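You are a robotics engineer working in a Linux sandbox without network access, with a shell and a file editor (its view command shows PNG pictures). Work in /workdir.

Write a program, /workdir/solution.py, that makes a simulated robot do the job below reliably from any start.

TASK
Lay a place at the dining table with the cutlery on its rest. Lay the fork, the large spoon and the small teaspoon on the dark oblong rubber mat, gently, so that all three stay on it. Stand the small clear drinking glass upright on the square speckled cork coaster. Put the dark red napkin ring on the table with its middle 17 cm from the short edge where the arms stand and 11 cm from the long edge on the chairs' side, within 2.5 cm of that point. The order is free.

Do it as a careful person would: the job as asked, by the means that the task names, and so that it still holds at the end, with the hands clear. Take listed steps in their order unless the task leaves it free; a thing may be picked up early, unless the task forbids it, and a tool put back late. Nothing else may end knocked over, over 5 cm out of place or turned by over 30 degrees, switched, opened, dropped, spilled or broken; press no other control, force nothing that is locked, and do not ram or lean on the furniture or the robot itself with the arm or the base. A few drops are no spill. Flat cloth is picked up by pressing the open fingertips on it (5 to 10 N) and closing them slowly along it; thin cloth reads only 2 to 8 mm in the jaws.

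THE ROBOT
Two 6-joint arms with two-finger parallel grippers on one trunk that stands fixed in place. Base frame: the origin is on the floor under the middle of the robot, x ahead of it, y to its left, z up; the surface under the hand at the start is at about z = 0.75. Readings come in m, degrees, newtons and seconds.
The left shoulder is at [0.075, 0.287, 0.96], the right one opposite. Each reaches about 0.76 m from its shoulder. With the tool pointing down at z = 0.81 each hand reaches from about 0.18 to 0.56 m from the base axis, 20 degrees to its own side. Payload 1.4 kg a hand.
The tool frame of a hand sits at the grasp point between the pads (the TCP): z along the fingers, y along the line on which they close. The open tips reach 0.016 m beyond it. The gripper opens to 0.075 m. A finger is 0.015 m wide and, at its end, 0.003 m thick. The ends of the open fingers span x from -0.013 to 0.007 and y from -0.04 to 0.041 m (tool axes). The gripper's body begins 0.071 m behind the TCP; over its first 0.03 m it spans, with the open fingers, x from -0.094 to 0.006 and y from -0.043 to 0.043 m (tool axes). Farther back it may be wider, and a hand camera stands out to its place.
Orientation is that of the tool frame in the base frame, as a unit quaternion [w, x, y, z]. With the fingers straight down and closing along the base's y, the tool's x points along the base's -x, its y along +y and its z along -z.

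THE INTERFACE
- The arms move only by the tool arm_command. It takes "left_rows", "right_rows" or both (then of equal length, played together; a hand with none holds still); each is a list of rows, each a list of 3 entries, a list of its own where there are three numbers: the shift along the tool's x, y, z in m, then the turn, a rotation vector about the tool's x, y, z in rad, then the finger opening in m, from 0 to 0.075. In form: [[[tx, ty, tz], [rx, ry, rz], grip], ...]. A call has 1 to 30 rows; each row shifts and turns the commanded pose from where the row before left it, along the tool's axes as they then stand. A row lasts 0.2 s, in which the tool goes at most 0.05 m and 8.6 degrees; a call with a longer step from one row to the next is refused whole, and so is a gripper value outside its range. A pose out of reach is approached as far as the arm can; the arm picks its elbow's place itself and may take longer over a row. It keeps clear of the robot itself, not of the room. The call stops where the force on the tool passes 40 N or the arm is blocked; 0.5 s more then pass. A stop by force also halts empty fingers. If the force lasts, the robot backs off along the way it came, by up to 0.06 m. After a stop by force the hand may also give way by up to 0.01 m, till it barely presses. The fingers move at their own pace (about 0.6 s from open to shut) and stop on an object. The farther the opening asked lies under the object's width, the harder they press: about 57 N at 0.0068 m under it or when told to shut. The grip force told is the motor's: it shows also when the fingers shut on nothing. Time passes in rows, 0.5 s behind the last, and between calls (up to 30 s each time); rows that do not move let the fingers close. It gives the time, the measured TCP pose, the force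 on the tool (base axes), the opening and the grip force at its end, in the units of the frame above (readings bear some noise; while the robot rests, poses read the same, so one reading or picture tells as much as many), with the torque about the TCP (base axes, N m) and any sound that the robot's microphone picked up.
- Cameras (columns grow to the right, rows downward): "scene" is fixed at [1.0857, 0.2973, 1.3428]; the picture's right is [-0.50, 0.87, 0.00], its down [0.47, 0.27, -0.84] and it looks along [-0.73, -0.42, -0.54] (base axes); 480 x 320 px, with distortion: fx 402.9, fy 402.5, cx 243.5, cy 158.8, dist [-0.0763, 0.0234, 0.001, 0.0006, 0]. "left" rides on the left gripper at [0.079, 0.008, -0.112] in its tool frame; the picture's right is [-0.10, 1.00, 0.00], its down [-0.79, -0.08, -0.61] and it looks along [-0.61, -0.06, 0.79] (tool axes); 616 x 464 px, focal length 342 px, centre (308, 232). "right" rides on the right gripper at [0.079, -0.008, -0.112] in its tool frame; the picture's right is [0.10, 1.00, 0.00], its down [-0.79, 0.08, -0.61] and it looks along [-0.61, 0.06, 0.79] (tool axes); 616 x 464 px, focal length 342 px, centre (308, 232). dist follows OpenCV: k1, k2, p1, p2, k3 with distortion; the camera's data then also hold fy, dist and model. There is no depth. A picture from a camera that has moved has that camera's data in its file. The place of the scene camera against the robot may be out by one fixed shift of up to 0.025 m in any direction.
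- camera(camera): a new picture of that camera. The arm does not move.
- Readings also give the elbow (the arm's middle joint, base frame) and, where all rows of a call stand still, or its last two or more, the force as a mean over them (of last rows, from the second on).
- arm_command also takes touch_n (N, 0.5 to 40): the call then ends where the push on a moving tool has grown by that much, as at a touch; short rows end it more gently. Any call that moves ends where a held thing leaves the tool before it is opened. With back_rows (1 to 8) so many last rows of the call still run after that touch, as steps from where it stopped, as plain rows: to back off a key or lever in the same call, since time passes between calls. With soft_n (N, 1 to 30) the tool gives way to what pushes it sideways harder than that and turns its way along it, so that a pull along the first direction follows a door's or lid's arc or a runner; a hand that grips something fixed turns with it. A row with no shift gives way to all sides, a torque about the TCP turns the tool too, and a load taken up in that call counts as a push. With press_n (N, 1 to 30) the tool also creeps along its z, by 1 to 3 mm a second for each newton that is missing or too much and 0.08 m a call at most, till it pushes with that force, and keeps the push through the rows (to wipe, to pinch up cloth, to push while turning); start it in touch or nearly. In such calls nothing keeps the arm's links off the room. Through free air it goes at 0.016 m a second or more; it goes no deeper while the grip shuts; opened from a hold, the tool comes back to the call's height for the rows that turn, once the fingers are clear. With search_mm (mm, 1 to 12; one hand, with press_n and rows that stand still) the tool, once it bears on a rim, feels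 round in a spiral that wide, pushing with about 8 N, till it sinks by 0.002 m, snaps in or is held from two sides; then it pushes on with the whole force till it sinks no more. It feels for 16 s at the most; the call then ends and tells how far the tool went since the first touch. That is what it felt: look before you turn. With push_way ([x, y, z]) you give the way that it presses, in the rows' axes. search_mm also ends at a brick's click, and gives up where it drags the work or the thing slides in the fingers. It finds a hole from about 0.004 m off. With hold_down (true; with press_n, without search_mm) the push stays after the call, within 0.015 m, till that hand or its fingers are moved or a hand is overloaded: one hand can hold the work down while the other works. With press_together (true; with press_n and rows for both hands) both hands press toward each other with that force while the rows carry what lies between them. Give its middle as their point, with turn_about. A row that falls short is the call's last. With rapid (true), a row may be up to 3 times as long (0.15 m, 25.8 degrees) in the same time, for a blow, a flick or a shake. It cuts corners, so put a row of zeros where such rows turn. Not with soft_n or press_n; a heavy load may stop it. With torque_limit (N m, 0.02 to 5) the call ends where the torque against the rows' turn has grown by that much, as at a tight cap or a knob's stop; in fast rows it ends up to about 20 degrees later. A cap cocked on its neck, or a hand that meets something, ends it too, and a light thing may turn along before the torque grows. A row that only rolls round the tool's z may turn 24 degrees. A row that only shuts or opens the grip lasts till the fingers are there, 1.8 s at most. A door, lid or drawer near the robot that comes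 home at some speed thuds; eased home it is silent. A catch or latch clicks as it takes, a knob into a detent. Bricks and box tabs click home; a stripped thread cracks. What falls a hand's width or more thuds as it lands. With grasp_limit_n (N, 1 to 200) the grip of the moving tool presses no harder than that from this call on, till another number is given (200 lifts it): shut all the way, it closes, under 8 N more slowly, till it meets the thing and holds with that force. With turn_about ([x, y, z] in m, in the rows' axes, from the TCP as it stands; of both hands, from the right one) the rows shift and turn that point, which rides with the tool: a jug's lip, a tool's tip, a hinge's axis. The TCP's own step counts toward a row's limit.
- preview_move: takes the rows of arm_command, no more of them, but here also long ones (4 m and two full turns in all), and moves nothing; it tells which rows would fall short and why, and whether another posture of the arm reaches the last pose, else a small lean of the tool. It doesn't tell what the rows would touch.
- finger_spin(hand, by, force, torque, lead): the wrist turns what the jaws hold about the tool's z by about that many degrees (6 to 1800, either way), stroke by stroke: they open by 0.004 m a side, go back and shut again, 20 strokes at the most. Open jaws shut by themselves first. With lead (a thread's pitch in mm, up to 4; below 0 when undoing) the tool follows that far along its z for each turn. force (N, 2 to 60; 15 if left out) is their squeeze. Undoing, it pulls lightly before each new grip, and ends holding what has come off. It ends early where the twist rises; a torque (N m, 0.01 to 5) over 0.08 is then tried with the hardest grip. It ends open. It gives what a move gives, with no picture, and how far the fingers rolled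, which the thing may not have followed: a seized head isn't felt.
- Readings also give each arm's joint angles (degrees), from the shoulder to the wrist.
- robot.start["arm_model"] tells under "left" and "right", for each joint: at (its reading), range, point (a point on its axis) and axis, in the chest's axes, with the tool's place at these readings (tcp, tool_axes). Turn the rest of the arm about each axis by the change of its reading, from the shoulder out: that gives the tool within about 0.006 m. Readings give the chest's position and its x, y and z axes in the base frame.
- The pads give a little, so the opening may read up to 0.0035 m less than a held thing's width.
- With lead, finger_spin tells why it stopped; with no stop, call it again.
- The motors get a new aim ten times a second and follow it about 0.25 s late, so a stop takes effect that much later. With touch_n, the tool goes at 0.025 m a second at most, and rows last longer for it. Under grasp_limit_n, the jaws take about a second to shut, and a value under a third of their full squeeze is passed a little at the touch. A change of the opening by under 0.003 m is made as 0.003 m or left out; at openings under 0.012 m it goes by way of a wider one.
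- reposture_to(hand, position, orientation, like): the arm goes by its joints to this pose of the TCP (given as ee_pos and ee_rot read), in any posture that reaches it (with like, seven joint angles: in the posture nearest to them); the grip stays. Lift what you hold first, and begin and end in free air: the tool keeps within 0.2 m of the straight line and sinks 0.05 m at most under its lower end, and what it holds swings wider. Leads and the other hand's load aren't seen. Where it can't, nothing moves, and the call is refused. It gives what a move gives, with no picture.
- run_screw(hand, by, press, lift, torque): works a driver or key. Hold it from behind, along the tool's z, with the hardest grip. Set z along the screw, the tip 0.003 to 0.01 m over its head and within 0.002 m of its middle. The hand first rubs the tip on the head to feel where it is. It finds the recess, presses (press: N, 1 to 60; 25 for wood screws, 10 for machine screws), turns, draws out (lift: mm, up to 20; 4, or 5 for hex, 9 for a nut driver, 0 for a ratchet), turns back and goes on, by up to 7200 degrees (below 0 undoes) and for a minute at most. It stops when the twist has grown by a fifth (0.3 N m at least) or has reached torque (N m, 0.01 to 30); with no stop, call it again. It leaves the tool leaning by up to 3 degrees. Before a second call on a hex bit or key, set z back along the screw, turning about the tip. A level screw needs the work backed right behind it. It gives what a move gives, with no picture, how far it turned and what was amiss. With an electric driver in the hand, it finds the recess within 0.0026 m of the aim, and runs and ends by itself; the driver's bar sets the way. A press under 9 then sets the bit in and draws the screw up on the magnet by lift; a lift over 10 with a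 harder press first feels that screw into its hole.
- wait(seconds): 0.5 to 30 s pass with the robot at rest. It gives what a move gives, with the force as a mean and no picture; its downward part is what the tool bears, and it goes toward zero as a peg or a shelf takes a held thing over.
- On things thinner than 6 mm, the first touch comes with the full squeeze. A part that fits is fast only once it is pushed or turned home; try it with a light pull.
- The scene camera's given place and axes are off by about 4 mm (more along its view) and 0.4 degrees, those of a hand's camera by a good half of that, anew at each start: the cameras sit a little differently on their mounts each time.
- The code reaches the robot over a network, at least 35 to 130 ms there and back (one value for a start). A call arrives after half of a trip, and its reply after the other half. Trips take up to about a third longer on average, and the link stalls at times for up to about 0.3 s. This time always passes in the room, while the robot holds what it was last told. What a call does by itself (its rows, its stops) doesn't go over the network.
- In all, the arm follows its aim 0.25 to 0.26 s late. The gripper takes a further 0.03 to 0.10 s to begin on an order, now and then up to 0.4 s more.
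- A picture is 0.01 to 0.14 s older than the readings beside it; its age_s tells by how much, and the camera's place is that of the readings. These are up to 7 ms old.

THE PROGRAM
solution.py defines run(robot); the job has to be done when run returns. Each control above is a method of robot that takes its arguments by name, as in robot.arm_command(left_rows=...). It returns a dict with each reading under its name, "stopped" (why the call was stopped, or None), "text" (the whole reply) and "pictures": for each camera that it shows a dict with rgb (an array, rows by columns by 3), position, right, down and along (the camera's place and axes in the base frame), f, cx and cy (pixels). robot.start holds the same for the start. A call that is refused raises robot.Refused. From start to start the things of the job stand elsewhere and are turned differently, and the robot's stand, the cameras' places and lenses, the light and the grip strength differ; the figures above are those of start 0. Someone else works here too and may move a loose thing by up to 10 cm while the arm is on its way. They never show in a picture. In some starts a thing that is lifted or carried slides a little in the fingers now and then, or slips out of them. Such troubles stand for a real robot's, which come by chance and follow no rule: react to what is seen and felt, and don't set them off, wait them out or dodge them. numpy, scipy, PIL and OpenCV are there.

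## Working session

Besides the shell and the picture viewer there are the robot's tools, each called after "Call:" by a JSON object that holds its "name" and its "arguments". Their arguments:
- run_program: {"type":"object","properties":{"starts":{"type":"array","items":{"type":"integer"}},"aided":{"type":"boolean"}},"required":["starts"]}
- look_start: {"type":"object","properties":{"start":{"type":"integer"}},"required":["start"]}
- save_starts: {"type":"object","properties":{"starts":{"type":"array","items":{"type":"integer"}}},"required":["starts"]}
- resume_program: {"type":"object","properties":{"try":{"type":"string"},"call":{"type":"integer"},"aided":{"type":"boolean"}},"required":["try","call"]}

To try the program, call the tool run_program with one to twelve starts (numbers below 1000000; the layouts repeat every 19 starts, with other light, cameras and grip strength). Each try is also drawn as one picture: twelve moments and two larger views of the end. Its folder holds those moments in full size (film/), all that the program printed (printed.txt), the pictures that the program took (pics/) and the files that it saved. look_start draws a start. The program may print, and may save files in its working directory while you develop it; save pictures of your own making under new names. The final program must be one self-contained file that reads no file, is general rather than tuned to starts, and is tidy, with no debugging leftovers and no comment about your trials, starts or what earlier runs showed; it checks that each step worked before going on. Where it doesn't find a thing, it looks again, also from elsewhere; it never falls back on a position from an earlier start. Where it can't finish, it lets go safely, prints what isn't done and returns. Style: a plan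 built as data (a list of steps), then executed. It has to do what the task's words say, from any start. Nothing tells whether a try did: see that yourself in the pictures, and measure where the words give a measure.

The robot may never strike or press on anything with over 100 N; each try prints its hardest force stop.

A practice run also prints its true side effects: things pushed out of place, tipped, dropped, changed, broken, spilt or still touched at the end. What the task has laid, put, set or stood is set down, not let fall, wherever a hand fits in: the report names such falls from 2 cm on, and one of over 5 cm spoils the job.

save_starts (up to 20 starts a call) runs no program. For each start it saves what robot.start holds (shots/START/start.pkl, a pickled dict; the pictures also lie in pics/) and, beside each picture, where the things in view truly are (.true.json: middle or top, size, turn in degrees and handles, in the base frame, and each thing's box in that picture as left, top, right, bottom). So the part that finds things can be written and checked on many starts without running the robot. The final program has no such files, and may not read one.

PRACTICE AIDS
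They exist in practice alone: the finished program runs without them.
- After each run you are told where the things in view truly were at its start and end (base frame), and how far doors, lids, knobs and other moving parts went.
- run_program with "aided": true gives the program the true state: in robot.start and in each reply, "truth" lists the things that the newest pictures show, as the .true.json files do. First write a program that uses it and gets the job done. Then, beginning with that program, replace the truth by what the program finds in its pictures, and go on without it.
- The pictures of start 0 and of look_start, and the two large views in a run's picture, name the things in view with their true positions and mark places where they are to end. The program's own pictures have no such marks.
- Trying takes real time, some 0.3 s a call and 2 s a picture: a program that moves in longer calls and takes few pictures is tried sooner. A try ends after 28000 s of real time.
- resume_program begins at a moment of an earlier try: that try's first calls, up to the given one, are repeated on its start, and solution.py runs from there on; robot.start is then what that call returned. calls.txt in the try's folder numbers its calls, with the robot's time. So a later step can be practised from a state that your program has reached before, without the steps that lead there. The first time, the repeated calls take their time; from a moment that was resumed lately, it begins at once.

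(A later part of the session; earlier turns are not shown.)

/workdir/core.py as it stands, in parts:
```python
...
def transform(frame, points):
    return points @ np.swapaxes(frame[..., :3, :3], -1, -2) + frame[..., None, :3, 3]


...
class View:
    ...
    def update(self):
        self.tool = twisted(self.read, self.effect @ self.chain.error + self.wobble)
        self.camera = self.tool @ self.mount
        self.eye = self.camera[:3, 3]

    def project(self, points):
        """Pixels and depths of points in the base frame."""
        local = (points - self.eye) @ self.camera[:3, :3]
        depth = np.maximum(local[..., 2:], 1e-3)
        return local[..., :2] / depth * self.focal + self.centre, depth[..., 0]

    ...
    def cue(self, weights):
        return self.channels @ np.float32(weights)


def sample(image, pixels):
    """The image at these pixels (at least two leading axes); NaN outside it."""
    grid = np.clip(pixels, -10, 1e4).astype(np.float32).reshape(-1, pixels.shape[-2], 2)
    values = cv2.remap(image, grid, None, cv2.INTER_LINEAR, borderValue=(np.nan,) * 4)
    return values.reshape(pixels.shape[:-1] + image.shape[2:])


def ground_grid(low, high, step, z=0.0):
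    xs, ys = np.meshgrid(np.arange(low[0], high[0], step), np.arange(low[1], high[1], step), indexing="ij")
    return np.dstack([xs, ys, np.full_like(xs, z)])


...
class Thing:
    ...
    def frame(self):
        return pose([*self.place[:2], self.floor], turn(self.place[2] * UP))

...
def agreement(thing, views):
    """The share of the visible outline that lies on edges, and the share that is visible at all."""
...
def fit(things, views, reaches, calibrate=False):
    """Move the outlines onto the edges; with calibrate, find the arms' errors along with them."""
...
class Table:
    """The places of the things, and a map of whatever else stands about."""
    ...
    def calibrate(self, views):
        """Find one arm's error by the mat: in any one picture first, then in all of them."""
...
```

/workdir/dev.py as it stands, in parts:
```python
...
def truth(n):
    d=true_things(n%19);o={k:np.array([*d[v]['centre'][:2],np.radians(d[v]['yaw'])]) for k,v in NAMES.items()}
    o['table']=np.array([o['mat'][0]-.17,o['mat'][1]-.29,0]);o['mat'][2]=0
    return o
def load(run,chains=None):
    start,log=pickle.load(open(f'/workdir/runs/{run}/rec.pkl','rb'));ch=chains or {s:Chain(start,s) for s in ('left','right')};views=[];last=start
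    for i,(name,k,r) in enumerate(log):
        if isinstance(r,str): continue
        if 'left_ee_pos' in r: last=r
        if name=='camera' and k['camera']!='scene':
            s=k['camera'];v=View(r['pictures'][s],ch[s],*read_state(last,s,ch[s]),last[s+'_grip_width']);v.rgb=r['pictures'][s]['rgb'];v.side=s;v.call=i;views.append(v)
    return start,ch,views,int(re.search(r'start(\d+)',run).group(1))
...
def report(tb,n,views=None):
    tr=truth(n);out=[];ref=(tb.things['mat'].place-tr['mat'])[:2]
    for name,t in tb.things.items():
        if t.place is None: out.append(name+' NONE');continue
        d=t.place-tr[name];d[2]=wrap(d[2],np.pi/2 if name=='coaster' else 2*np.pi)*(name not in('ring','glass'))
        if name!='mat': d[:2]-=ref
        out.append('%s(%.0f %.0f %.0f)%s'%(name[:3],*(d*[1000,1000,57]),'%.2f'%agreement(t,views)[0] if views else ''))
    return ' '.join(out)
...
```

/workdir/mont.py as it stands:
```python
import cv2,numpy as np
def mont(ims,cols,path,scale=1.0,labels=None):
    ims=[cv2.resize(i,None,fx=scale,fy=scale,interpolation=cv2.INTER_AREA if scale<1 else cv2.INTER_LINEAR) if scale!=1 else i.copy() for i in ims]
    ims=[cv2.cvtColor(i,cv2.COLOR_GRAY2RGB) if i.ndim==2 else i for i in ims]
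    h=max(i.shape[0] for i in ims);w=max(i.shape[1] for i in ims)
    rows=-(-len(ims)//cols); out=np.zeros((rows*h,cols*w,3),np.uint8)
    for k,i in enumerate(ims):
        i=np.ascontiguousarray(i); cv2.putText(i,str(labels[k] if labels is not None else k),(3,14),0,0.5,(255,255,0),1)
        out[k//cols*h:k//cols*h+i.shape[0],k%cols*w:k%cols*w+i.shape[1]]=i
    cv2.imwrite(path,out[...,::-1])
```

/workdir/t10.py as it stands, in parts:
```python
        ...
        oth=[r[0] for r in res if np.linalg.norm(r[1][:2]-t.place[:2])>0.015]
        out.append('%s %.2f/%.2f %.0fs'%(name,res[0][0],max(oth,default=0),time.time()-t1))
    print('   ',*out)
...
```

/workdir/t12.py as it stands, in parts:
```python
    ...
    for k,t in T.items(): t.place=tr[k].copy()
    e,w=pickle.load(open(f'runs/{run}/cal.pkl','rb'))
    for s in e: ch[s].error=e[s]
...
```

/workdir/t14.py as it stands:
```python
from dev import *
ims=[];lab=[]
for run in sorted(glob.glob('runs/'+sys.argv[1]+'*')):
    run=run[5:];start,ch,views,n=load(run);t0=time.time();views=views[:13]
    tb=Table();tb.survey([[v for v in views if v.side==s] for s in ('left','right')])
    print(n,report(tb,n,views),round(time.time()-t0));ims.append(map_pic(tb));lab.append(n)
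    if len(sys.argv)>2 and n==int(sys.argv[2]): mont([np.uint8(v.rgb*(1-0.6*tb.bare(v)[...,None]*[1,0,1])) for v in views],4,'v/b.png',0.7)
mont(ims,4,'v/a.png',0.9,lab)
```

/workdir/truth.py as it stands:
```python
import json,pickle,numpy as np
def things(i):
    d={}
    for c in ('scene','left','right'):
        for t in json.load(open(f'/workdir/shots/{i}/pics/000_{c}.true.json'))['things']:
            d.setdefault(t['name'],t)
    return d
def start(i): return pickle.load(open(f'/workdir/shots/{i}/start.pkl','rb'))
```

Call:
{"name": "run_program", "arguments": {"starts": [20,45,50,52,19,22]}}

```text
start 20: the program ran to its end; ended at 45 s after 40 calls; force stops 0; side effects: none; picture: runs/006_start20/film.png
truly, at the start (base frame, m): table fork middle [0.4, -0.17, 0.752], turned -180.0 degrees; drip mat middle [0.42, -0.07, 0.756], turned 90.0 degrees; table spoon middle [0.4, -0.23, 0.753], turned -180.0 degrees; teaspoon middle [0.45, 0.03, 0.752], turned -180.0 degrees; napkin ring middle [0.484, 0.092, 0.765], turned -160.0 degrees; left table setting top [0.57, -0.18, 0.75], turned 90.0 degrees; juice glass middle [0.604, 0.08, 0.793], turned -174.0 degrees; coaster middle [0.388, 0.138, 0.753], turned 3.0 degrees; vitamin tablet middle [0.32, 0.23, 0.757], turned 0.0 degrees; vitamin tablet middle [0.34, 0.23, 0.757], turned 0.0 degrees; vitamin tablet middle [0.3, 0.23, 0.757], turned 0.0 degrees; vitamin dish middle [0.32, 0.23, 0.757], turned 0.0 degrees; mon lid middle [0.39, 0.327, 0.772], turned to -0.0 degrees (shut 0.0, open 110.0); tue lid middle [0.42, 0.327, 0.772], turned to -0.0 degrees (shut 0.0, open 110.0); wed lid middle [0.45, 0.327, 0.772], turned to -0.0 degrees (shut 0.0, open 110.0); thu lid middle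 [0.48, 0.327, 0.772], turned to -0.0 degrees (shut 0.0, open 110.0)
truly, at the end (base frame, m): table fork middle [0.4, -0.17, 0.752], turned -180.0 degrees; drip mat middle [0.42, -0.07, 0.756], turned 90.0 degrees; table spoon middle [0.4, -0.23, 0.753], turned -180.0 degrees; teaspoon middle [0.45, 0.03, 0.752], turned -180.0 degrees; napkin ring middle [0.484, 0.092, 0.765], turned -160.0 degrees; left table setting top [0.57, -0.18, 0.75], turned 90.0 degrees; juice glass middle [0.604, 0.08, 0.793], turned -174.0 degrees; coaster middle [0.388, 0.138, 0.753], turned 3.0 degrees; vitamin tablet middle [0.3, 0.23, 0.757], turned 0.0 degrees; vitamin tablet middle [0.32, 0.23, 0.757], turned 0.0 degrees; vitamin dish middle [0.32, 0.23, 0.757], turned 0.0 degrees; vitamin tablet middle [0.34, 0.23, 0.757], turned 0.0 degrees; mon lid middle [0.39, 0.327, 0.772], turned to -0.0 degrees (shut 0.0, open 110.0); tue lid middle [0.42, 0.327, 0.772], turned to -0.0 degrees (shut 0.0, open 110.0); wed lid middle [0.45, 0.327, 0.772], turned to -0.0 degrees (shut 0.0, open 110.0); thu lid middle [0.48, 0.327, 0.772], turned to -0.0 degrees (shut 0.0, open 110.0)
truly, parts that move: mon lid turns from 0 (shut) to 110 (open) degrees: -0 at the start, -0 to -0 on the way, -0 at the end; tue lid turns from 0 (shut) to 110 (open) degrees: -0 at the start, -0 to -0 on the way, -0 at the end; wed lid turns from 0 (shut) to 110 (open) degrees: -0 at the start, -0 to -0 on the way, -0 at the end; thu lid turns from 0 (shut) to 110 (open) degrees: -0 at the start, -0 to -0 on the way, -0 at the end; fri lid turns from 0 (shut) to 110 (open) degrees: -0 at the start, -0 to -0 on the way, -0 at the end; sat lid turns from 0 (shut) to 110 (open) degrees: -0 at the start, -0 to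 -0 on the way, -0 at the end; sun lid turns from 0 (shut) to 110 (open) degrees: -0 at the start, -0 to -0 on the way, -0 at the end

start 45: the program ran to its end; ended at 45 s after 40 calls; force stops 0; side effects: none; picture: runs/006_start45/film.png
truly, at the start (base frame, m): table fork middle [0.4, -0.17, 0.752], turned -180.0 degrees; drip mat middle [0.42, -0.07, 0.756], turned 90.0 degrees; table spoon middle [0.4, -0.23, 0.753], turned 180.0 degrees; teaspoon middle [0.475, 0.046, 0.752], turned 9.0 degrees; napkin ring middle [0.414, 0.127, 0.765], turned -106.0 degrees; left table setting top [0.57, -0.18, 0.75], turned 90.0 degrees; juice glass middle [0.498, 0.122, 0.793], turned 77.0 degrees; coaster middle [0.326, 0.119, 0.753], turned 5.0 degrees; vitamin tablet middle [0.32, 0.23, 0.757], turned 0.0 degrees; vitamin tablet middle [0.3, 0.23, 0.757], turned 0.0 degrees; vitamin tablet middle [0.34, 0.23, 0.757], turned 0.0 degrees; vitamin dish middle [0.32, 0.23, 0.757], turned 0.0 degrees; mon lid middle [0.39, 0.326, 0.772], turned to -0.0 degrees (shut 0.0, open 110.0); tue lid middle [0.42, 0.326, 0.772], turned to -0.0 degrees (shut 0.0, open 110.0); wed lid middle [0.45, 0.326, 0.772], turned to -0.0 degrees (shut 0.0, open 110.0); thu lid middle [0.48, 0.326, 0.772], turned to -0.0 degrees (shut 0.0, open 110.0)
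truly, at the end (base frame, m): table fork middle [0.4, -0.17, 0.752], turned -180.0 degrees; drip mat middle [0.42, -0.07, 0.756], turned 90.0 degrees; table spoon middle [0.4, -0.23, 0.753], turned 180.0 degrees; teaspoon middle [0.475, 0.046, 0.752], turned 9.0 degrees; napkin ring middle [0.414, 0.127, 0.765], turned -106.0 degrees; left table setting top [0.57, -0.18, 0.75], turned 90.0 degrees; juice glass middle [0.498, 0.122, 0.793], turned 77.0 degrees; coaster middle [0.326, 0.119, 0.753], turned 5.0 degrees; vitamin tablet middle [0.3, 0.23, 0.757], turned 0.0 degrees; vitamin tablet middle [0.32, 0.23, 0.757], turned 0.0 degrees; vitamin dish middle [0.32, 0.23, 0.757], turned 0.0 degrees; vitamin tablet middle [0.34, 0.23, 0.757], turned 0.0 degrees; mon lid middle [0.39, 0.326, 0.772], turned to -0.0 degrees (shut 0.0, open 110.0); tue lid middle [0.42, 0.326, 0.772], turned to -0.0 degrees (shut 0.0, open 110.0); wed lid middle [0.45, 0.326, 0.772], turned to -0.0 degrees (shut 0.0, open 110.0); thu lid middle [0.48, 0.326, 0.772], turned to -0.0 degrees (shut 0.0, open 110.0)
truly, parts that move: mon lid turns from 0 (shut) to 110 (open) degrees: -0 at the start, -0 to -0 on the way, -0 at the end; tue lid turns from 0 (shut) to 110 (open) degrees: -0 at the start, -0 to -0 on the way, -0 at the end; wed lid turns from 0 (shut) to 110 (open) degrees: -0 at the start, -0 to -0 on the way, -0 at the end; thu lid turns from 0 (shut) to 110 (open) degrees: -0 at the start, -0 to -0 on the way, -0 at the end; fri lid turns from 0 (shut) to 110 (open) degrees: -0 at the start, -0 to -0 on the way, -0 at the end; sat lid turns from 0 (shut) to 110 (open) degrees: -0 at the start, -0 to -0 on the way, -0 at the end; sun lid turns from 0 (shut) to 110 (open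) degrees: -0 at the start, -0 to -0 on the way, -0 at the end

start 50: the program ran to its end; ended at 45 s after 40 calls; force stops 0; side effects: none; picture: runs/006_start50/film.png
truly, at the start (base frame, m): table fork middle [0.35, -0.12, 0.752], turned -180.0 degrees; drip mat middle [0.37, -0.02, 0.756], turned 90.0 degrees; table spoon middle [0.35, -0.18, 0.753], turned 180.0 degrees; teaspoon middle [0.426, 0.078, 0.752], turned 1.0 degrees; napkin ring middle [0.47, 0.137, 0.765], turned 21.0 degrees; left table setting top [0.52, -0.13, 0.75], turned 90.0 degrees; juice glass middle [0.55, 0.116, 0.793], turned 83.0 degrees; coaster middle [0.248, 0.142, 0.753], turned 71.0 degrees; vitamin tablet middle [0.29, 0.28, 0.757], turned 0.0 degrees; vitamin tablet middle [0.27, 0.28, 0.757], turned 0.0 degrees; vitamin dish middle [0.27, 0.28, 0.757], turned 0.0 degrees; salt shaker middle [0.55, 0.25, 0.792], turned 0.0 degrees; mon lid middle [0.34, 0.376, 0.772], turned to -0.0 degrees (shut 0.0, open 110.0); tue lid middle [0.37, 0.376, 0.772], turned to -0.0 degrees (shut 0.0, open 110.0); wed lid middle [0.4, 0.376, 0.772], turned to -0.0 degrees (shut 0.0, open 110.0); thu lid middle [0.43, 0.376, 0.772], turned to -0.0 degrees (shut 0.0, open 110.0)
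truly, at the end (base frame, m): table fork middle [0.35, -0.12, 0.752], turned -180.0 degrees; drip mat middle [0.37, -0.02, 0.756], turned 90.0 degrees; table spoon middle [0.35, -0.18, 0.753], turned 180.0 degrees; teaspoon middle [0.426, 0.078, 0.752], turned 1.0 degrees; napkin ring middle [0.47, 0.137, 0.765], turned 21.0 degrees; left table setting top [0.52, -0.13, 0.75], turned 90.0 degrees; juice glass middle [0.55, 0.116, 0.793], turned 83.0 degrees; coaster middle [0.248, 0.142, 0.753], turned 71.0 degrees; vitamin tablet middle [0.27, 0.28, 0.757], turned 0.0 degrees; vitamin tablet middle [0.25, 0.28, 0.757], turned 0.0 degrees; vitamin tablet middle [0.29, 0.28, 0.757], turned 0.0 degrees; vitamin dish middle [0.27, 0.28, 0.757], turned 0.0 degrees; mon lid middle [0.34, 0.376, 0.772], turned to -0.0 degrees (shut 0.0, open 110.0); tue lid middle [0.37, 0.376, 0.772], turned to -0.0 degrees (shut 0.0, open 110.0); wed lid middle [0.4, 0.376, 0.772], turned to -0.0 degrees (shut 0.0, open 110.0); thu lid middle [0.43, 0.376, 0.772], turned to -0.0 degrees (shut 0.0, open 110.0)
truly, parts that move: mon lid turns from 0 (shut) to 110 (open) degrees: -0 at the start, -0 to -0 on the way, -0 at the end; tue lid turns from 0 (shut) to 110 (open) degrees: -0 at the start, -0 to -0 on the way, -0 at the end; wed lid turns from 0 (shut) to 110 (open) degrees: -0 at the start, -0 to -0 on the way, -0 at the end; thu lid turns from 0 (shut) to 110 (open) degrees: -0 at the start, -0 to -0 on the way, -0 at the end; fri lid turns from 0 (shut) to 110 (open) degrees: -0 at the start, -0 to -0 on the way, -0 at the end; sat lid turns from 0 (shut) to 110 (open) degrees: -0 at the start, -0 to -0 on the way, -0 at the end; sun lid turns from 0 (shut) to 110 (open)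 degrees: -0 at the start, -0 to -0 on the way, -0 at the end

start 52: the program ran to its end; ended at 45 s after 40 calls; force stops 0; side effects: none; picture: runs/006_start52/film.png
truly, at the start (base frame, m): table fork middle [0.35, -0.07, 0.752], turned -180.0 degrees; drip mat middle [0.37, 0.03, 0.756], turned 90.0 degrees; table spoon middle [0.35, -0.13, 0.753], turned -180.0 degrees; teaspoon middle [0.487, 0.174, 0.752], turned 44.0 degrees; napkin ring middle [0.4, 0.332, 0.765], turned -55.0 degrees; left table setting top [0.52, -0.08, 0.75], turned 90.0 degrees; juice glass middle [0.601, 0.151, 0.793], turned 100.0 degrees; coaster middle [0.298, 0.225, 0.753], turned 16.0 degrees; vitamin tablet middle [0.29, 0.33, 0.757], turned 0.0 degrees; vitamin tablet middle [0.27, 0.33, 0.757], turned 0.0 degrees; vitamin tablet middle [0.25, 0.33, 0.757], turned 0.0 degrees; vitamin dish middle [0.27, 0.33, 0.757], turned 0.0 degrees; mon lid middle [0.34, 0.427, 0.772], turned to -0.0 degrees (shut 0.0, open 110.0); tue lid middle [0.37, 0.427, 0.772], turned to -0.0 degrees (shut 0.0, open 110.0); wed lid middle [0.4, 0.427, 0.772], turned to -0.0 degrees (shut 0.0, open 110.0); salt shaker middle [0.55, 0.3, 0.792], turned 0.0 degrees
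truly, at the end (base frame, m): table fork middle [0.35, -0.07, 0.752], turned -180.0 degrees; drip mat middle [0.37, 0.03, 0.756], turned 90.0 degrees; table spoon middle [0.35, -0.13, 0.753], turned -180.0 degrees; teaspoon middle [0.487, 0.174, 0.752], turned 44.0 degrees; napkin ring middle [0.4, 0.332, 0.765], turned -55.0 degrees; left table setting top [0.52, -0.08, 0.75], turned 90.0 degrees; juice glass middle [0.601, 0.151, 0.793], turned 100.0 degrees; coaster middle [0.298, 0.225, 0.753], turned 16.0 degrees; vitamin tablet middle [0.27, 0.33, 0.757], turned 0.0 degrees; vitamin tablet middle [0.25, 0.33, 0.757], turned 0.0 degrees; vitamin tablet middle [0.29, 0.33, 0.757], turned 0.0 degrees; vitamin dish middle [0.27, 0.33, 0.757], turned 0.0 degrees; mon lid middle [0.34, 0.427, 0.772], turned to -0.0 degrees (shut 0.0, open 110.0); tue lid middle [0.37, 0.427, 0.772], turned to -0.0 degrees (shut 0.0, open 110.0); wed lid middle [0.4, 0.427, 0.772], turned to -0.0 degrees (shut 0.0, open 110.0); thu lid middle [0.43, 0.427, 0.772], turned to -0.0 degrees (shut 0.0, open 110.0)
truly, parts that move: mon lid turns from 0 (shut) to 110 (open) degrees: -0 at the start, -0 to -0 on the way, -0 at the end; tue lid turns from 0 (shut) to 110 (open) degrees: -0 at the start, -0 to -0 on the way, -0 at the end; wed lid turns from 0 (shut) to 110 (open) degrees: -0 at the start, -0 to -0 on the way, -0 at the end; thu lid turns from 0 (shut) to 110 (open) degrees: -0 at the start, -0 to -0 on the way, -0 at the end; sat lid turns from 0 (shut) to 110 (open) degrees: -0 at the start, -0 to -0 on the way, -0 at the end; fri lid turns from 0 (shut) to 110 (open) degrees: -0 at the start, -0 to -0 on the way, -0 at the end; sun lid turns from 0 (shut) to 110 (open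) degrees: -0 at the start, -0 to -0 on the way, -0 at the end

start 19: the program ran to its end; ended at 46 s after 40 calls; force stops 0; side effects: none; picture: runs/006_start19/film.png
truly, at the start (base frame, m): table fork middle [0.4, -0.12, 0.752], turned -180.0 degrees; drip mat middle [0.42, -0.02, 0.756], turned 90.0 degrees; table spoon middle [0.4, -0.18, 0.753], turned 180.0 degrees; teaspoon middle [0.45, 0.08, 0.752], turned 180.0 degrees; napkin ring middle [0.412, 0.16, 0.765], turned 121.0 degrees; left table setting top [0.57, -0.13, 0.75], turned 90.0 degrees; juice glass middle [0.673, 0.066, 0.793], turned -29.0 degrees; coaster middle [0.305, 0.144, 0.753], turned 134.0 degrees; vitamin tablet middle [0.32, 0.28, 0.757], turned 0.0 degrees; vitamin tablet middle [0.3, 0.28, 0.757], turned 0.0 degrees; vitamin tablet middle [0.34, 0.28, 0.757], turned 0.0 degrees; vitamin dish middle [0.32, 0.28, 0.757], turned 0.0 degrees; mon lid middle [0.39, 0.376, 0.772], turned to -0.0 degrees (shut 0.0, open 110.0); tue lid middle [0.42, 0.376, 0.772], turned to -0.0 degrees (shut 0.0, open 110.0); wed lid middle [0.45, 0.376, 0.772], turned to -0.0 degrees (shut 0.0, open 110.0); salt shaker middle [0.6, 0.25, 0.792], turned 0.0 degrees
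truly, at the end (base frame, m): table fork middle [0.4, -0.12, 0.752], turned -180.0 degrees; drip mat middle [0.42, -0.02, 0.756], turned 90.0 degrees; table spoon middle [0.4, -0.18, 0.753], turned 180.0 degrees; teaspoon middle [0.45, 0.08, 0.752], turned 180.0 degrees; napkin ring middle [0.412, 0.16, 0.765], turned 121.0 degrees; left table setting top [0.57, -0.13, 0.75], turned 90.0 degrees; juice glass middle [0.673, 0.066, 0.793], turned -29.0 degrees; coaster middle [0.305, 0.144, 0.753], turned 134.0 degrees; vitamin tablet middle [0.3, 0.28, 0.757], turned 0.0 degrees; vitamin tablet middle [0.32, 0.28, 0.757], turned 0.0 degrees; vitamin dish middle [0.32, 0.28, 0.757], turned 0.0 degrees; vitamin tablet middle [0.34, 0.28, 0.757], turned 0.0 degrees; mon lid middle [0.39, 0.376, 0.772], turned to -0.0 degrees (shut 0.0, open 110.0); tue lid middle [0.42, 0.376, 0.772], turned to -0.0 degrees (shut 0.0, open 110.0); wed lid middle [0.45, 0.376, 0.772], turned to -0.0 degrees (shut 0.0, open 110.0); thu lid middle [0.48, 0.376, 0.772], turned to -0.0 degrees (shut 0.0, open 110.0)
truly, parts that move: mon lid turns from 0 (shut) to 110 (open) degrees: -0 at the start, -0 to -0 on the way, -0 at the end; tue lid turns from 0 (shut) to 110 (open) degrees: -0 at the start, -0 to -0 on the way, -0 at the end; wed lid turns from 0 (shut) to 110 (open) degrees: -0 at the start, -0 to -0 on the way, -0 at the end; thu lid turns from 0 (shut) to 110 (open) degrees: -0 at the start, -0 to -0 on the way, -0 at the end; sat lid turns from 0 (shut) to 110 (open) degrees: -0 at the start, -0 to -0 on the way, -0 at the end; fri lid turns from 0 (shut) to 110 (open) degrees: -0 at the start, -0 to -0 on the way, -0 at the end; sun lid turns from 0 (shut) to 110 (open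) degrees: -0 at the start, -0 to -0 on the way, -0 at the end

start 22: the program ran to its end; ended at 45 s after 40 calls; force stops 0; side effects: none; picture: runs/006_start22/film.png
truly, at the start (base frame, m): table fork middle [0.4, -0.12, 0.752], turned -180.0 degrees; drip mat middle [0.42, -0.02, 0.756], turned 90.0 degrees; table spoon middle [0.4, -0.18, 0.753], turned 180.0 degrees; teaspoon middle [0.45, 0.08, 0.752], turned 180.0 degrees; napkin ring middle [0.575, 0.178, 0.765], turned 79.0 degrees; left table setting top [0.57, -0.13, 0.75], turned 90.0 degrees; juice glass middle [0.603, 0.053, 0.793], turned -46.0 degrees; coaster middle [0.308, 0.139, 0.753], turned 6.0 degrees; vitamin tablet middle [0.32, 0.28, 0.757], turned 0.0 degrees; vitamin tablet middle [0.3, 0.28, 0.757], turned 0.0 degrees; vitamin tablet middle [0.34, 0.28, 0.757], turned 0.0 degrees; vitamin dish middle [0.32, 0.28, 0.757], turned 0.0 degrees; mon lid middle [0.39, 0.376, 0.772], turned to -0.0 degrees (shut 0.0, open 110.0); tue lid middle [0.42, 0.376, 0.772], turned to -0.0 degrees (shut 0.0, open 110.0); wed lid middle [0.45, 0.376, 0.772], turned to -0.0 degrees (shut 0.0, open 110.0); salt shaker middle [0.6, 0.25, 0.792], turned 0.0 degrees
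truly, at the end (base frame, m): table fork middle [0.4, -0.12, 0.752], turned -180.0 degrees; drip mat middle [0.42, -0.02, 0.756], turned 90.0 degrees; table spoon middle [0.4, -0.18, 0.753], turned 180.0 degrees; teaspoon middle [0.45, 0.08, 0.752], turned 180.0 degrees; napkin ring middle [0.575, 0.178, 0.765], turned 79.0 degrees; left table setting top [0.57, -0.13, 0.75], turned 90.0 degrees; juice glass middle [0.603, 0.053, 0.793], turned -46.0 degrees; coaster middle [0.308, 0.139, 0.753], turned 6.0 degrees; vitamin tablet middle [0.3, 0.28, 0.757], turned 0.0 degrees; vitamin tablet middle [0.32, 0.28, 0.757], turned 0.0 degrees; vitamin dish middle [0.32, 0.28, 0.757], turned 0.0 degrees; vitamin tablet middle [0.34, 0.28, 0.757], turned 0.0 degrees; mon lid middle [0.39, 0.376, 0.772], turned to -0.0 degrees (shut 0.0, open 110.0); tue lid middle [0.42, 0.376, 0.772], turned to -0.0 degrees (shut 0.0, open 110.0); wed lid middle [0.45, 0.376, 0.772], turned to -0.0 degrees (shut 0.0, open 110.0); thu lid middle [0.48, 0.376, 0.772], turned to -0.0 degrees (shut 0.0, open 110.0)
truly, parts that move: mon lid turns from 0 (shut) to 110 (open) degrees: -0 at the start, -0 to -0 on the way, -0 at the end; tue lid turns from 0 (shut) to 110 (open) degrees: -0 at the start, -0 to -0 on the way, -0 at the end; wed lid turns from 0 (shut) to 110 (open) degrees: -0 at the start, -0 to -0 on the way, -0 at the end; thu lid turns from 0 (shut) to 110 (open) degrees: -0 at the start, -0 to -0 on the way, -0 at the end; sat lid turns from 0 (shut) to 110 (open) degrees: -0 at the start, -0 to -0 on the way, -0 at the end; fri lid turns from 0 (shut) to 110 (open) degrees: -0 at the start, -0 to -0 on the way, -0 at the end; sun lid turns from 0 (shut) to 110 (open)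 degrees: -0 at the start, -0 to -0 on the way, -0 at the end
```

```bash
cd /workdir && python3 t14.py 006 50
```

```text
19 tab(-10 6 -1)0.80 mat(-1 -4 -1)0.92 coa(4 3 -0)0.92 spo(-2 1 -0)0.84 for(-2 1 -1)0.94 tea(3 -0 -1)0.91 rin(5 0 -0)0.77 gla(3 -6 0)0.88 19
20 tab(-10 6 -1)0.84 mat(-14 -9 -1)0.94 coa(6 1 -1)0.82 spo(-3 1 -0)0.86 for(-2 1 -1)0.94 tea(3 -0 -1)0.90 rin(5 -1 0)0.84 gla(5 -4 0)0.90 19
22 tab(-9 6 -1)0.79 mat(11 -9 -1)0.91 coa(4 2 -0)0.90 spo(-2 1 0)0.86 for(-2 1 -1)0.94 tea(2 -0 -1)0.89 rin(4 -3 -0)0.80 gla(2 -3 0)0.93 18
45 tab(-3 1 0)0.78 mat(-13 -2 0)0.93 coa(0 0 1)0.90 spo(-0 60 0)0.79 for(3 -60 1)0.68 tea(1 0 0)0.89 rin(0 0 0)0.81 gla(1 0 -0)0.88 18
50 tab(-9 6 -1)0.79 mat(-1 -7 -1)0.92 coa(4 3 -1)0.90 spo(-2 1 -1)0.83 for(-2 1 -1)0.97 tea(3 -1 -1)0.94 rin(4 -3 -0)0.85 gla(3 -4 -0)0.90 18
52 tab(-8 4 -1)0.88 mat(-9 -4 -1)0.91 coa(3 1 -1)0.91 spo(-2 1 -1)0.81 for(-1 1 -1)0.96 tea(3 -2 -1)0.96 rin(5 -0 0)0.69 gla(2 -4 -0)0.89 19
```

View /workdir/v/a.png

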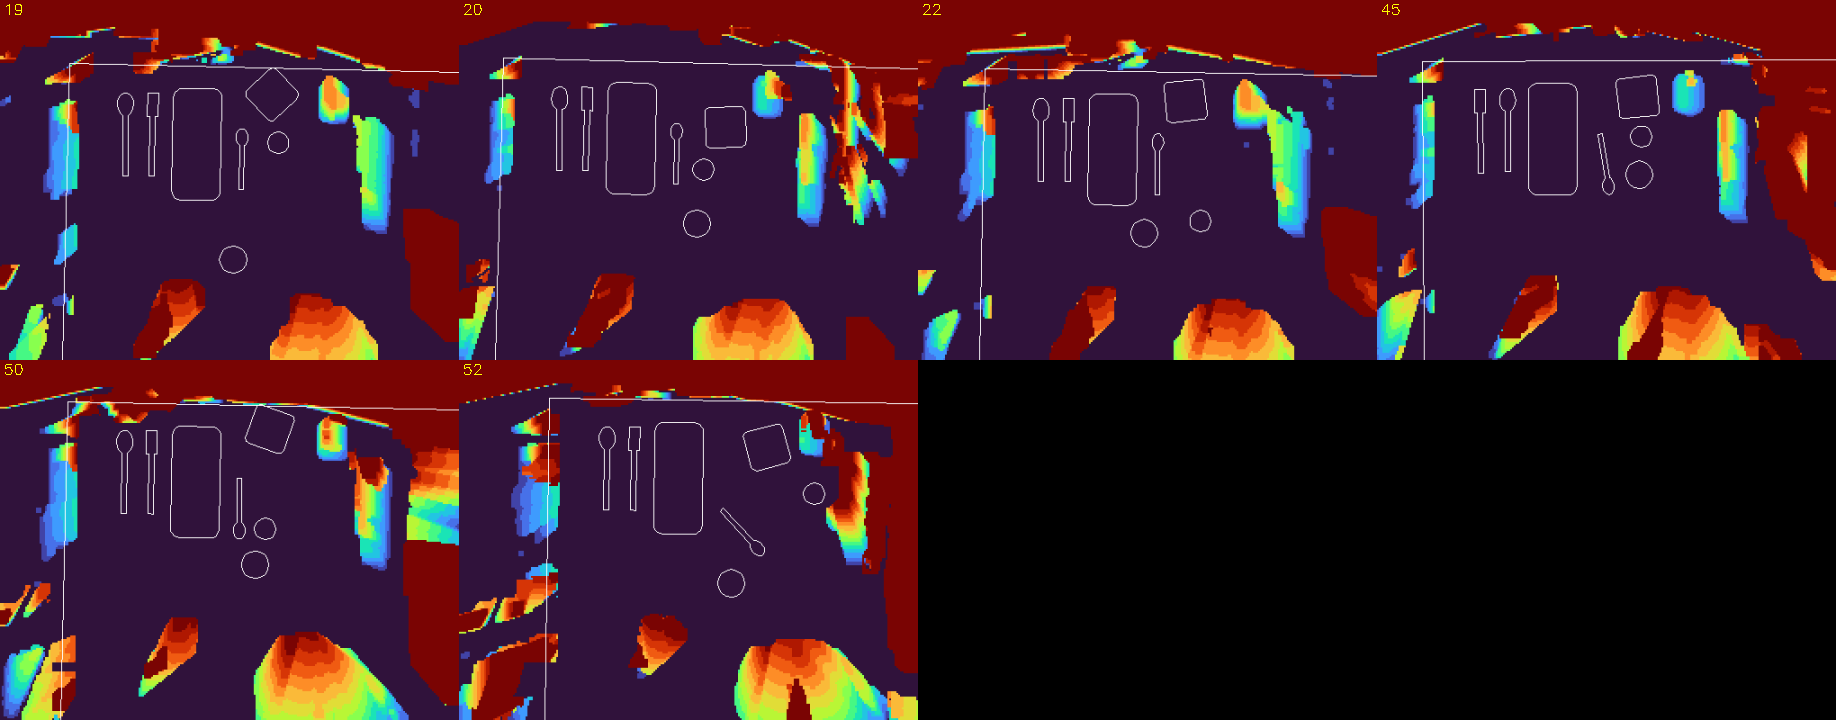

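View /workdir/v/b.png

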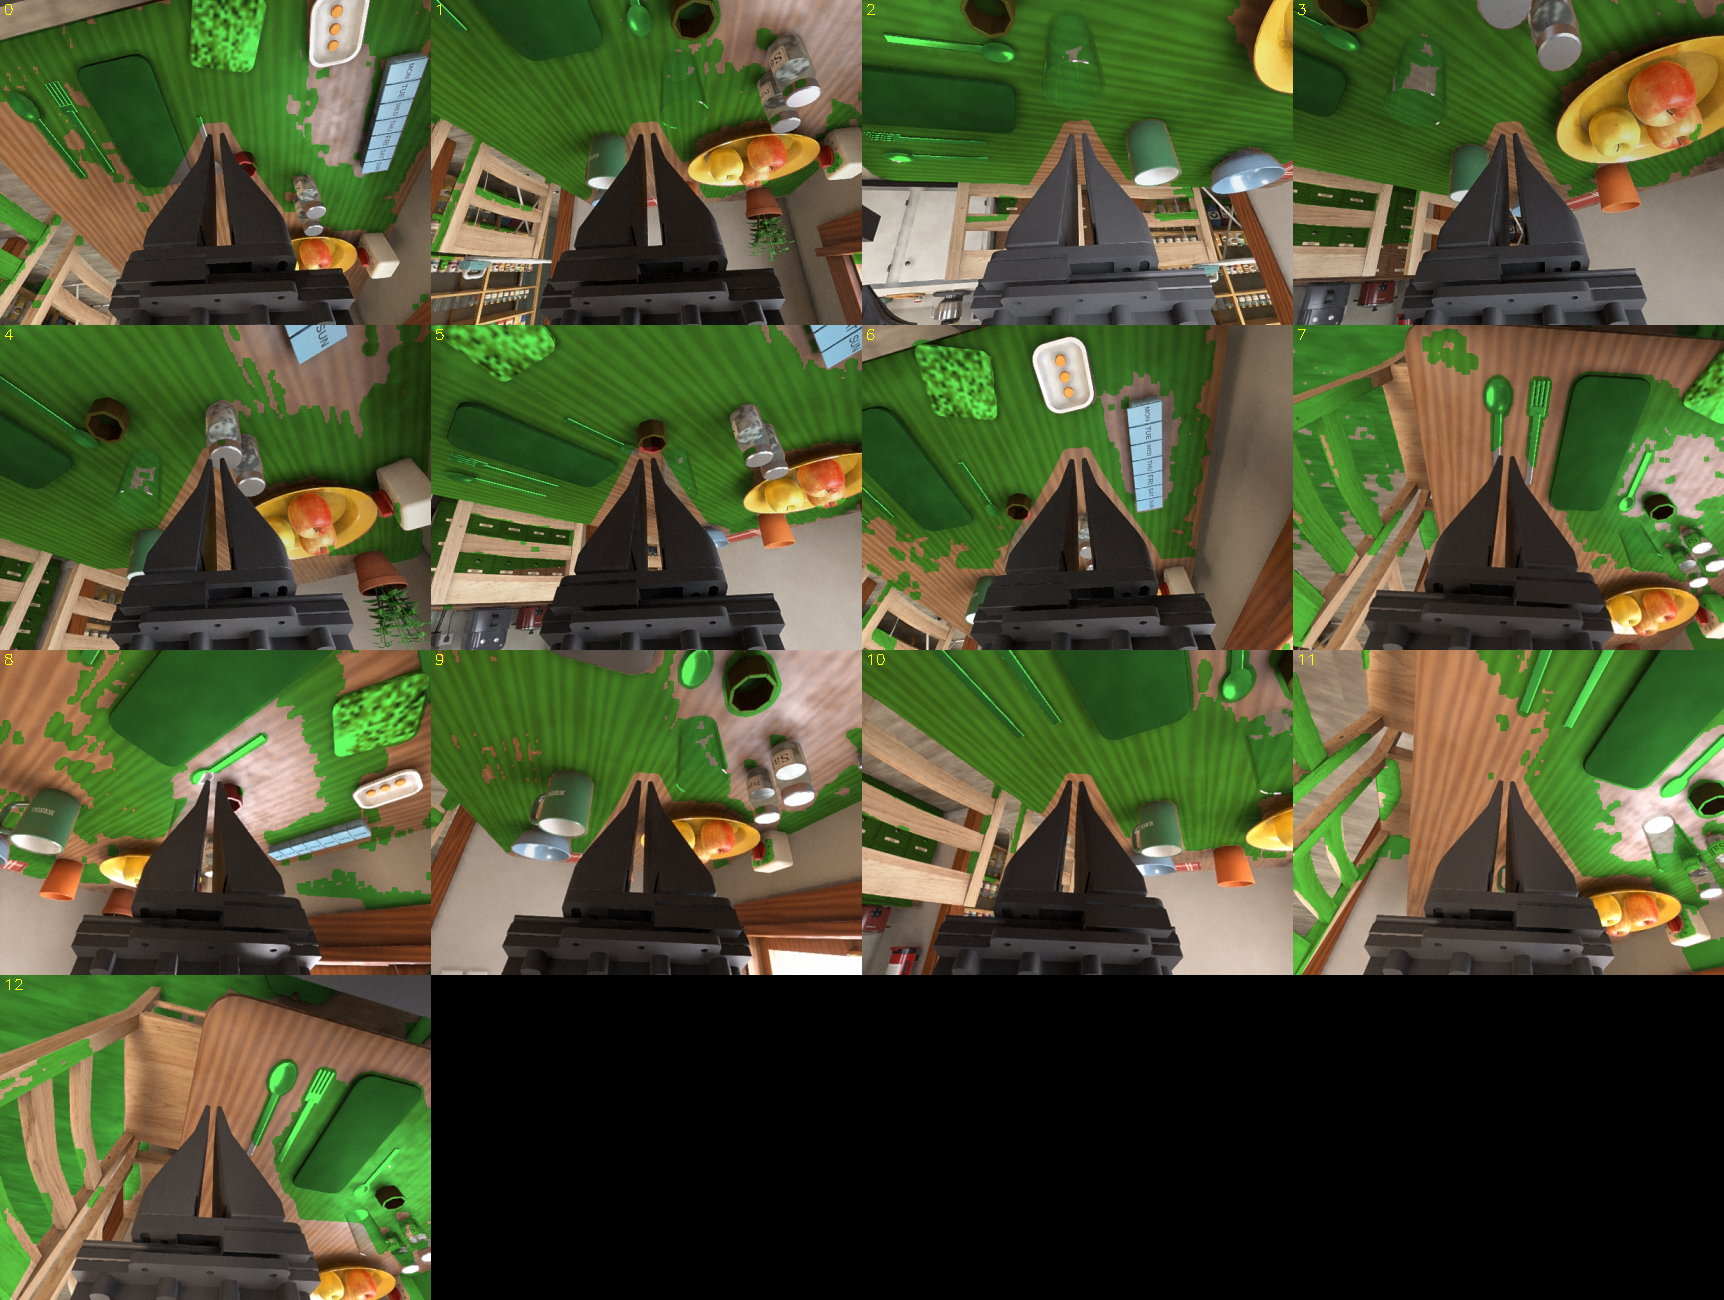

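```bash
cd /workdir && cat > t15.py <<'EOF'
from dev import *
os_=[]
for run in sorted(glob.glob('runs/006*')):
    run=run[5:];start,ch,views,n=load(run);tr=truth(n)
    tb=Table();T=tb.things
    for s in ('left','right'): tb.calibrate([v for v in views if v.side==s])
    fit([T['mat']],views,(0.02,0.012,0.006,0.004),True)
    d=T['mat'].place-tr['mat'];d[2]=0
    for k,t in T.items():
        if k!='mat': t.place=tr[k]+d
    fit(list(T.values()),views,(0.008,0.006,0.004,0.004,0.003,0.003),True)
    pickle.dump(({s:c.error for s,c in ch.items()},[v.wobble for v in views],{k:t.place for k,t in T.items()}),open(f'runs/{run}/cal.pkl','wb'))
    print(n,report(tb,n,views))
EOF
python3 t15.py
cat >> dev.py <<'EOF'
def calibrated(run):
    start,ch,views,n=load(run);tb=Table();e,w,p=pickle.load(open(f'/workdir/runs/{run}/cal.pkl','rb'))
    for s in e: ch[s].error=e[s]
    for v,x in zip(views,w): v.wobble=x;v.update()
    for k in p: tb.things[k].place=p[k]
    return tb,views,n
EOF
cat > t16.py <<'EOF'
from dev import *
ims=[]
for run,ids in (('006_start52',(0,4,6,9)),('006_start50',(0,1,11,8))):
    tb,views,n=calibrated(run)
    for row in range(2):
      for i in ids:
        v=views[i]
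        if row==0: ims.append(v.rgb);continue
        rg=np.nan_to_num(v.channels[...,0]);ims.append(cv2.applyColorMap(np.uint8(np.clip(rg/0.6,0,1)*255),cv2.COLORMAP_TURBO)[...,::-1])
mont(ims,4,'v/a.png',0.7)
tb,views,n=calibrated('006_start45');ims=[]
for a in ('spoon','fork'):
    for b in ('spoon','fork'):
        t=replace(tb.things[a],place=tb.things[b].place);fit([t],views,(0.008,0.006,0.004,0.003));print(a,'on',b,'%.2f'%agreement(t,views)[0],['%.2f/%.2f'%agreement(t,[v]) for v in views if agreement(t,[v])[1]>.3])
EOF
python3 t16.py
```

```text
19 tab(-10 6 -1)0.80 mat(-1 -4 -1)0.92 coa(4 3 -0)0.92 spo(-2 1 -0)0.84 for(-2 1 -1)0.94 tea(3 -0 -1)0.91 rin(5 0 0)0.78 gla(3 -6 0)0.88
20 tab(-10 6 -1)0.84 mat(-14 -9 -1)0.94 coa(6 1 -1)0.82 spo(-3 1 -0)0.86 for(-2 1 -1)0.95 tea(3 -0 -1)0.90 rin(5 -1 0)0.85 gla(5 -4 0)0.91
22 tab(-9 6 -1)0.79 mat(11 -9 -1)0.91 coa(4 2 -0)0.90 spo(-2 1 0)0.85 for(-2 1 -1)0.93 tea(2 -0 -1)0.89 rin(4 -3 0)0.80 gla(2 -3 0)0.93
45 tab(-3 1 0)0.78 mat(-12 -1 0)0.93 coa(0 0 1)0.90 spo(2 -0 1)0.82 for(1 0 0)0.95 tea(1 1 0)0.89 rin(0 0 0)0.81 gla(1 0 0)0.88
50 tab(-9 6 -1)0.79 mat(-1 -7 -1)0.92 coa(4 3 -1)0.90 spo(-2 1 -1)0.83 for(-2 1 -1)0.97 tea(3 -1 -1)0.94 rin(4 -3 0)0.84 gla(3 -4 0)0.89
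52 tab(-8 4 -1)0.88 mat(-9 -4 -1)0.91 coa(3 1 -1)0.91 spo(-2 1 -1)0.82 for(-1 1 -1)0.96 tea(3 -2 -1)0.96 rin(5 -0 0)0.69 gla(2 -4 0)0.89
spoon on spoon 0.82 ['0.61/1.00', '0.73/1.00', '0.92/0.33', '0.77/1.00', '1.00/0.93', '0.84/1.00', '0.98/0.40', '1.00/0.34']
spoon on fork 0.80 ['0.66/1.00', '0.99/1.00', '1.00/0.32', '0.99/1.00', '0.75/0.45', '0.37/0.48', '0.72/0.79', '0.99/0.49', '0.50/0.63']
fork on spoon 0.68 ['0.60/0.98', '0.65/1.00', '0.85/0.32', '0.64/1.00', '0.66/0.94', '0.69/1.00', '0.99/0.39', '0.33/0.33']
fork on fork 0.95 ['0.89/1.00', '0.98/1.00', '1.00/0.31', '0.97/1.00', '0.82/0.44', '1.00/0.48', '0.94/0.78', '1.00/0.47', '0.98/0.64']
```

View /workdir/v/a.png

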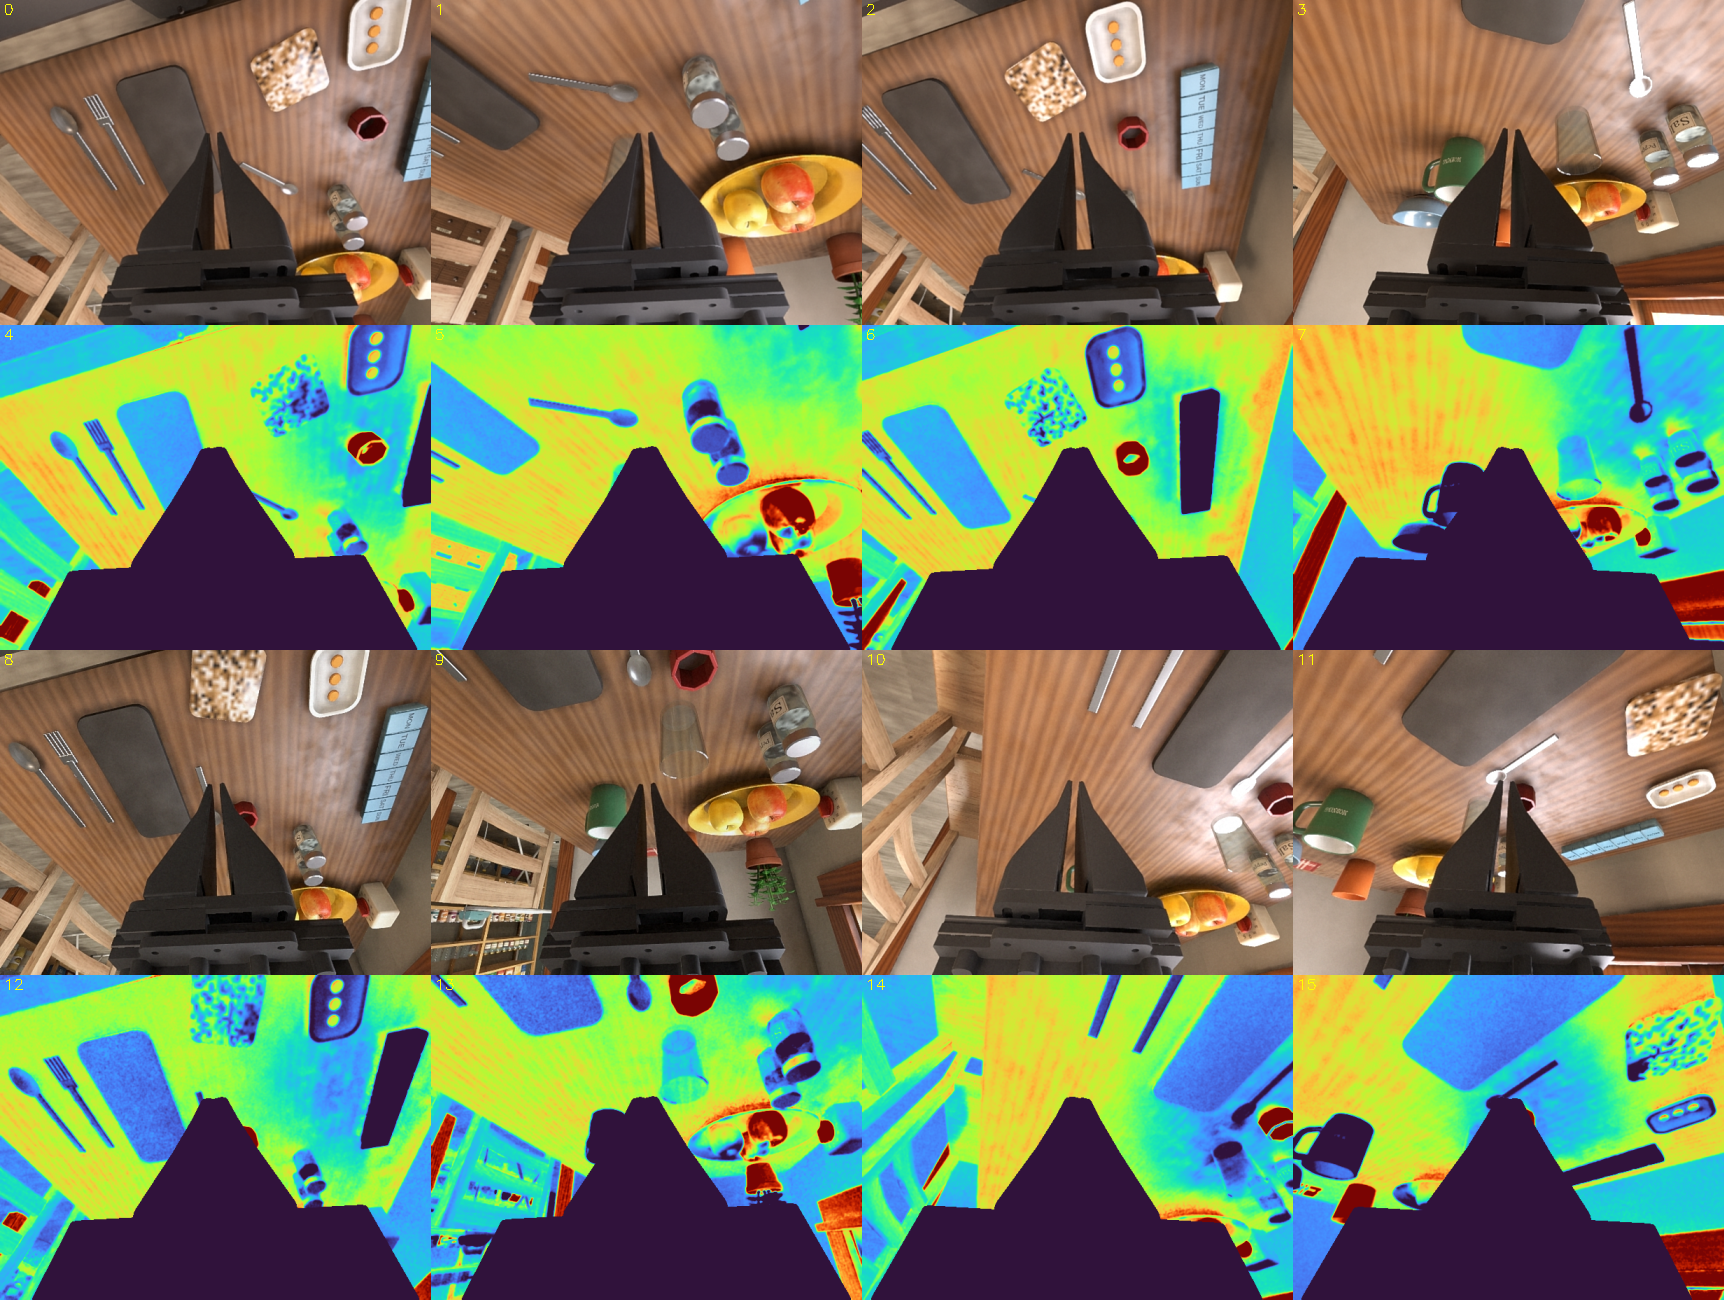

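```bash
cd /workdir && cat > t17.py <<'EOF'
from dev import *
ims=[];lab=[]
def top(v,t,z,L=0.11,W=0.03,res=0.00025):
    g=ground_grid((-L,-W),(L,W),res,z);P=transform(t.frame(),g.reshape(-1,3)).reshape(g.shape)
    im=np.uint8(np.nan_to_num(sample(np.float32(v.rgb),v.project(P)[0]))).transpose(1,0,2).copy()
    c=np.nan_to_num(sample(v.cue(t.cue),v.project(P)[0])).T;c=np.uint8(np.clip((c-np.median(c))*90+170,0,255));c=np.dstack([c]*3)
    for p in t.points: cv2.circle(c,(int((p[0]+L)/res),int((p[1]+W)/res)),1,(255,0,0),-1)
    return np.hstack([im,c])
for run,name,ids in (('006_start45','spoon',(0,7,12)),('006_start19','spoon',(7,)),('006_start19','teaspoon',(3,))):
    tb,views,n=calibrated(run)
    for i in ids: ims.append(top(views[i],tb.things[name],0.003));lab.append(f'{n} {i}')
mont(ims,1,'v/a.png',1,lab)
EOF
python3 t17.py
```

```text
Traceback (most recent call last):
  File "/workdir/t17.py", line 11, in <module>
    for i in ids: ims.append(top(views[i],tb.things[name],0.003));lab.append(f'{n} {i}')
                             ~~~^^^^^^^^^^^^^^^^^^^^^^^^^^^^^^^^
  File "/workdir/t17.py", line 7, in top
    for p in t.points: cv2.circle(c,(int((p[0]+L)/res),int((p[1]+W)/res)),1,(255,0,0),-1)
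                       ~~~~~~~~~~^^^^^^^^^^^^^^^^^^^^^^^^^^^^^^^^^^^^^^^^^^^^^^^^^^^^^^^^
cv2.error: OpenCV(4.12.0) :-1: error: (-5:Bad argument) in function 'circle'
> Overload resolution failed:
>  - Layout of the output array img is incompatible with cv::Mat
>  - Expected Ptr<cv::UMat> for argument 'img'
```

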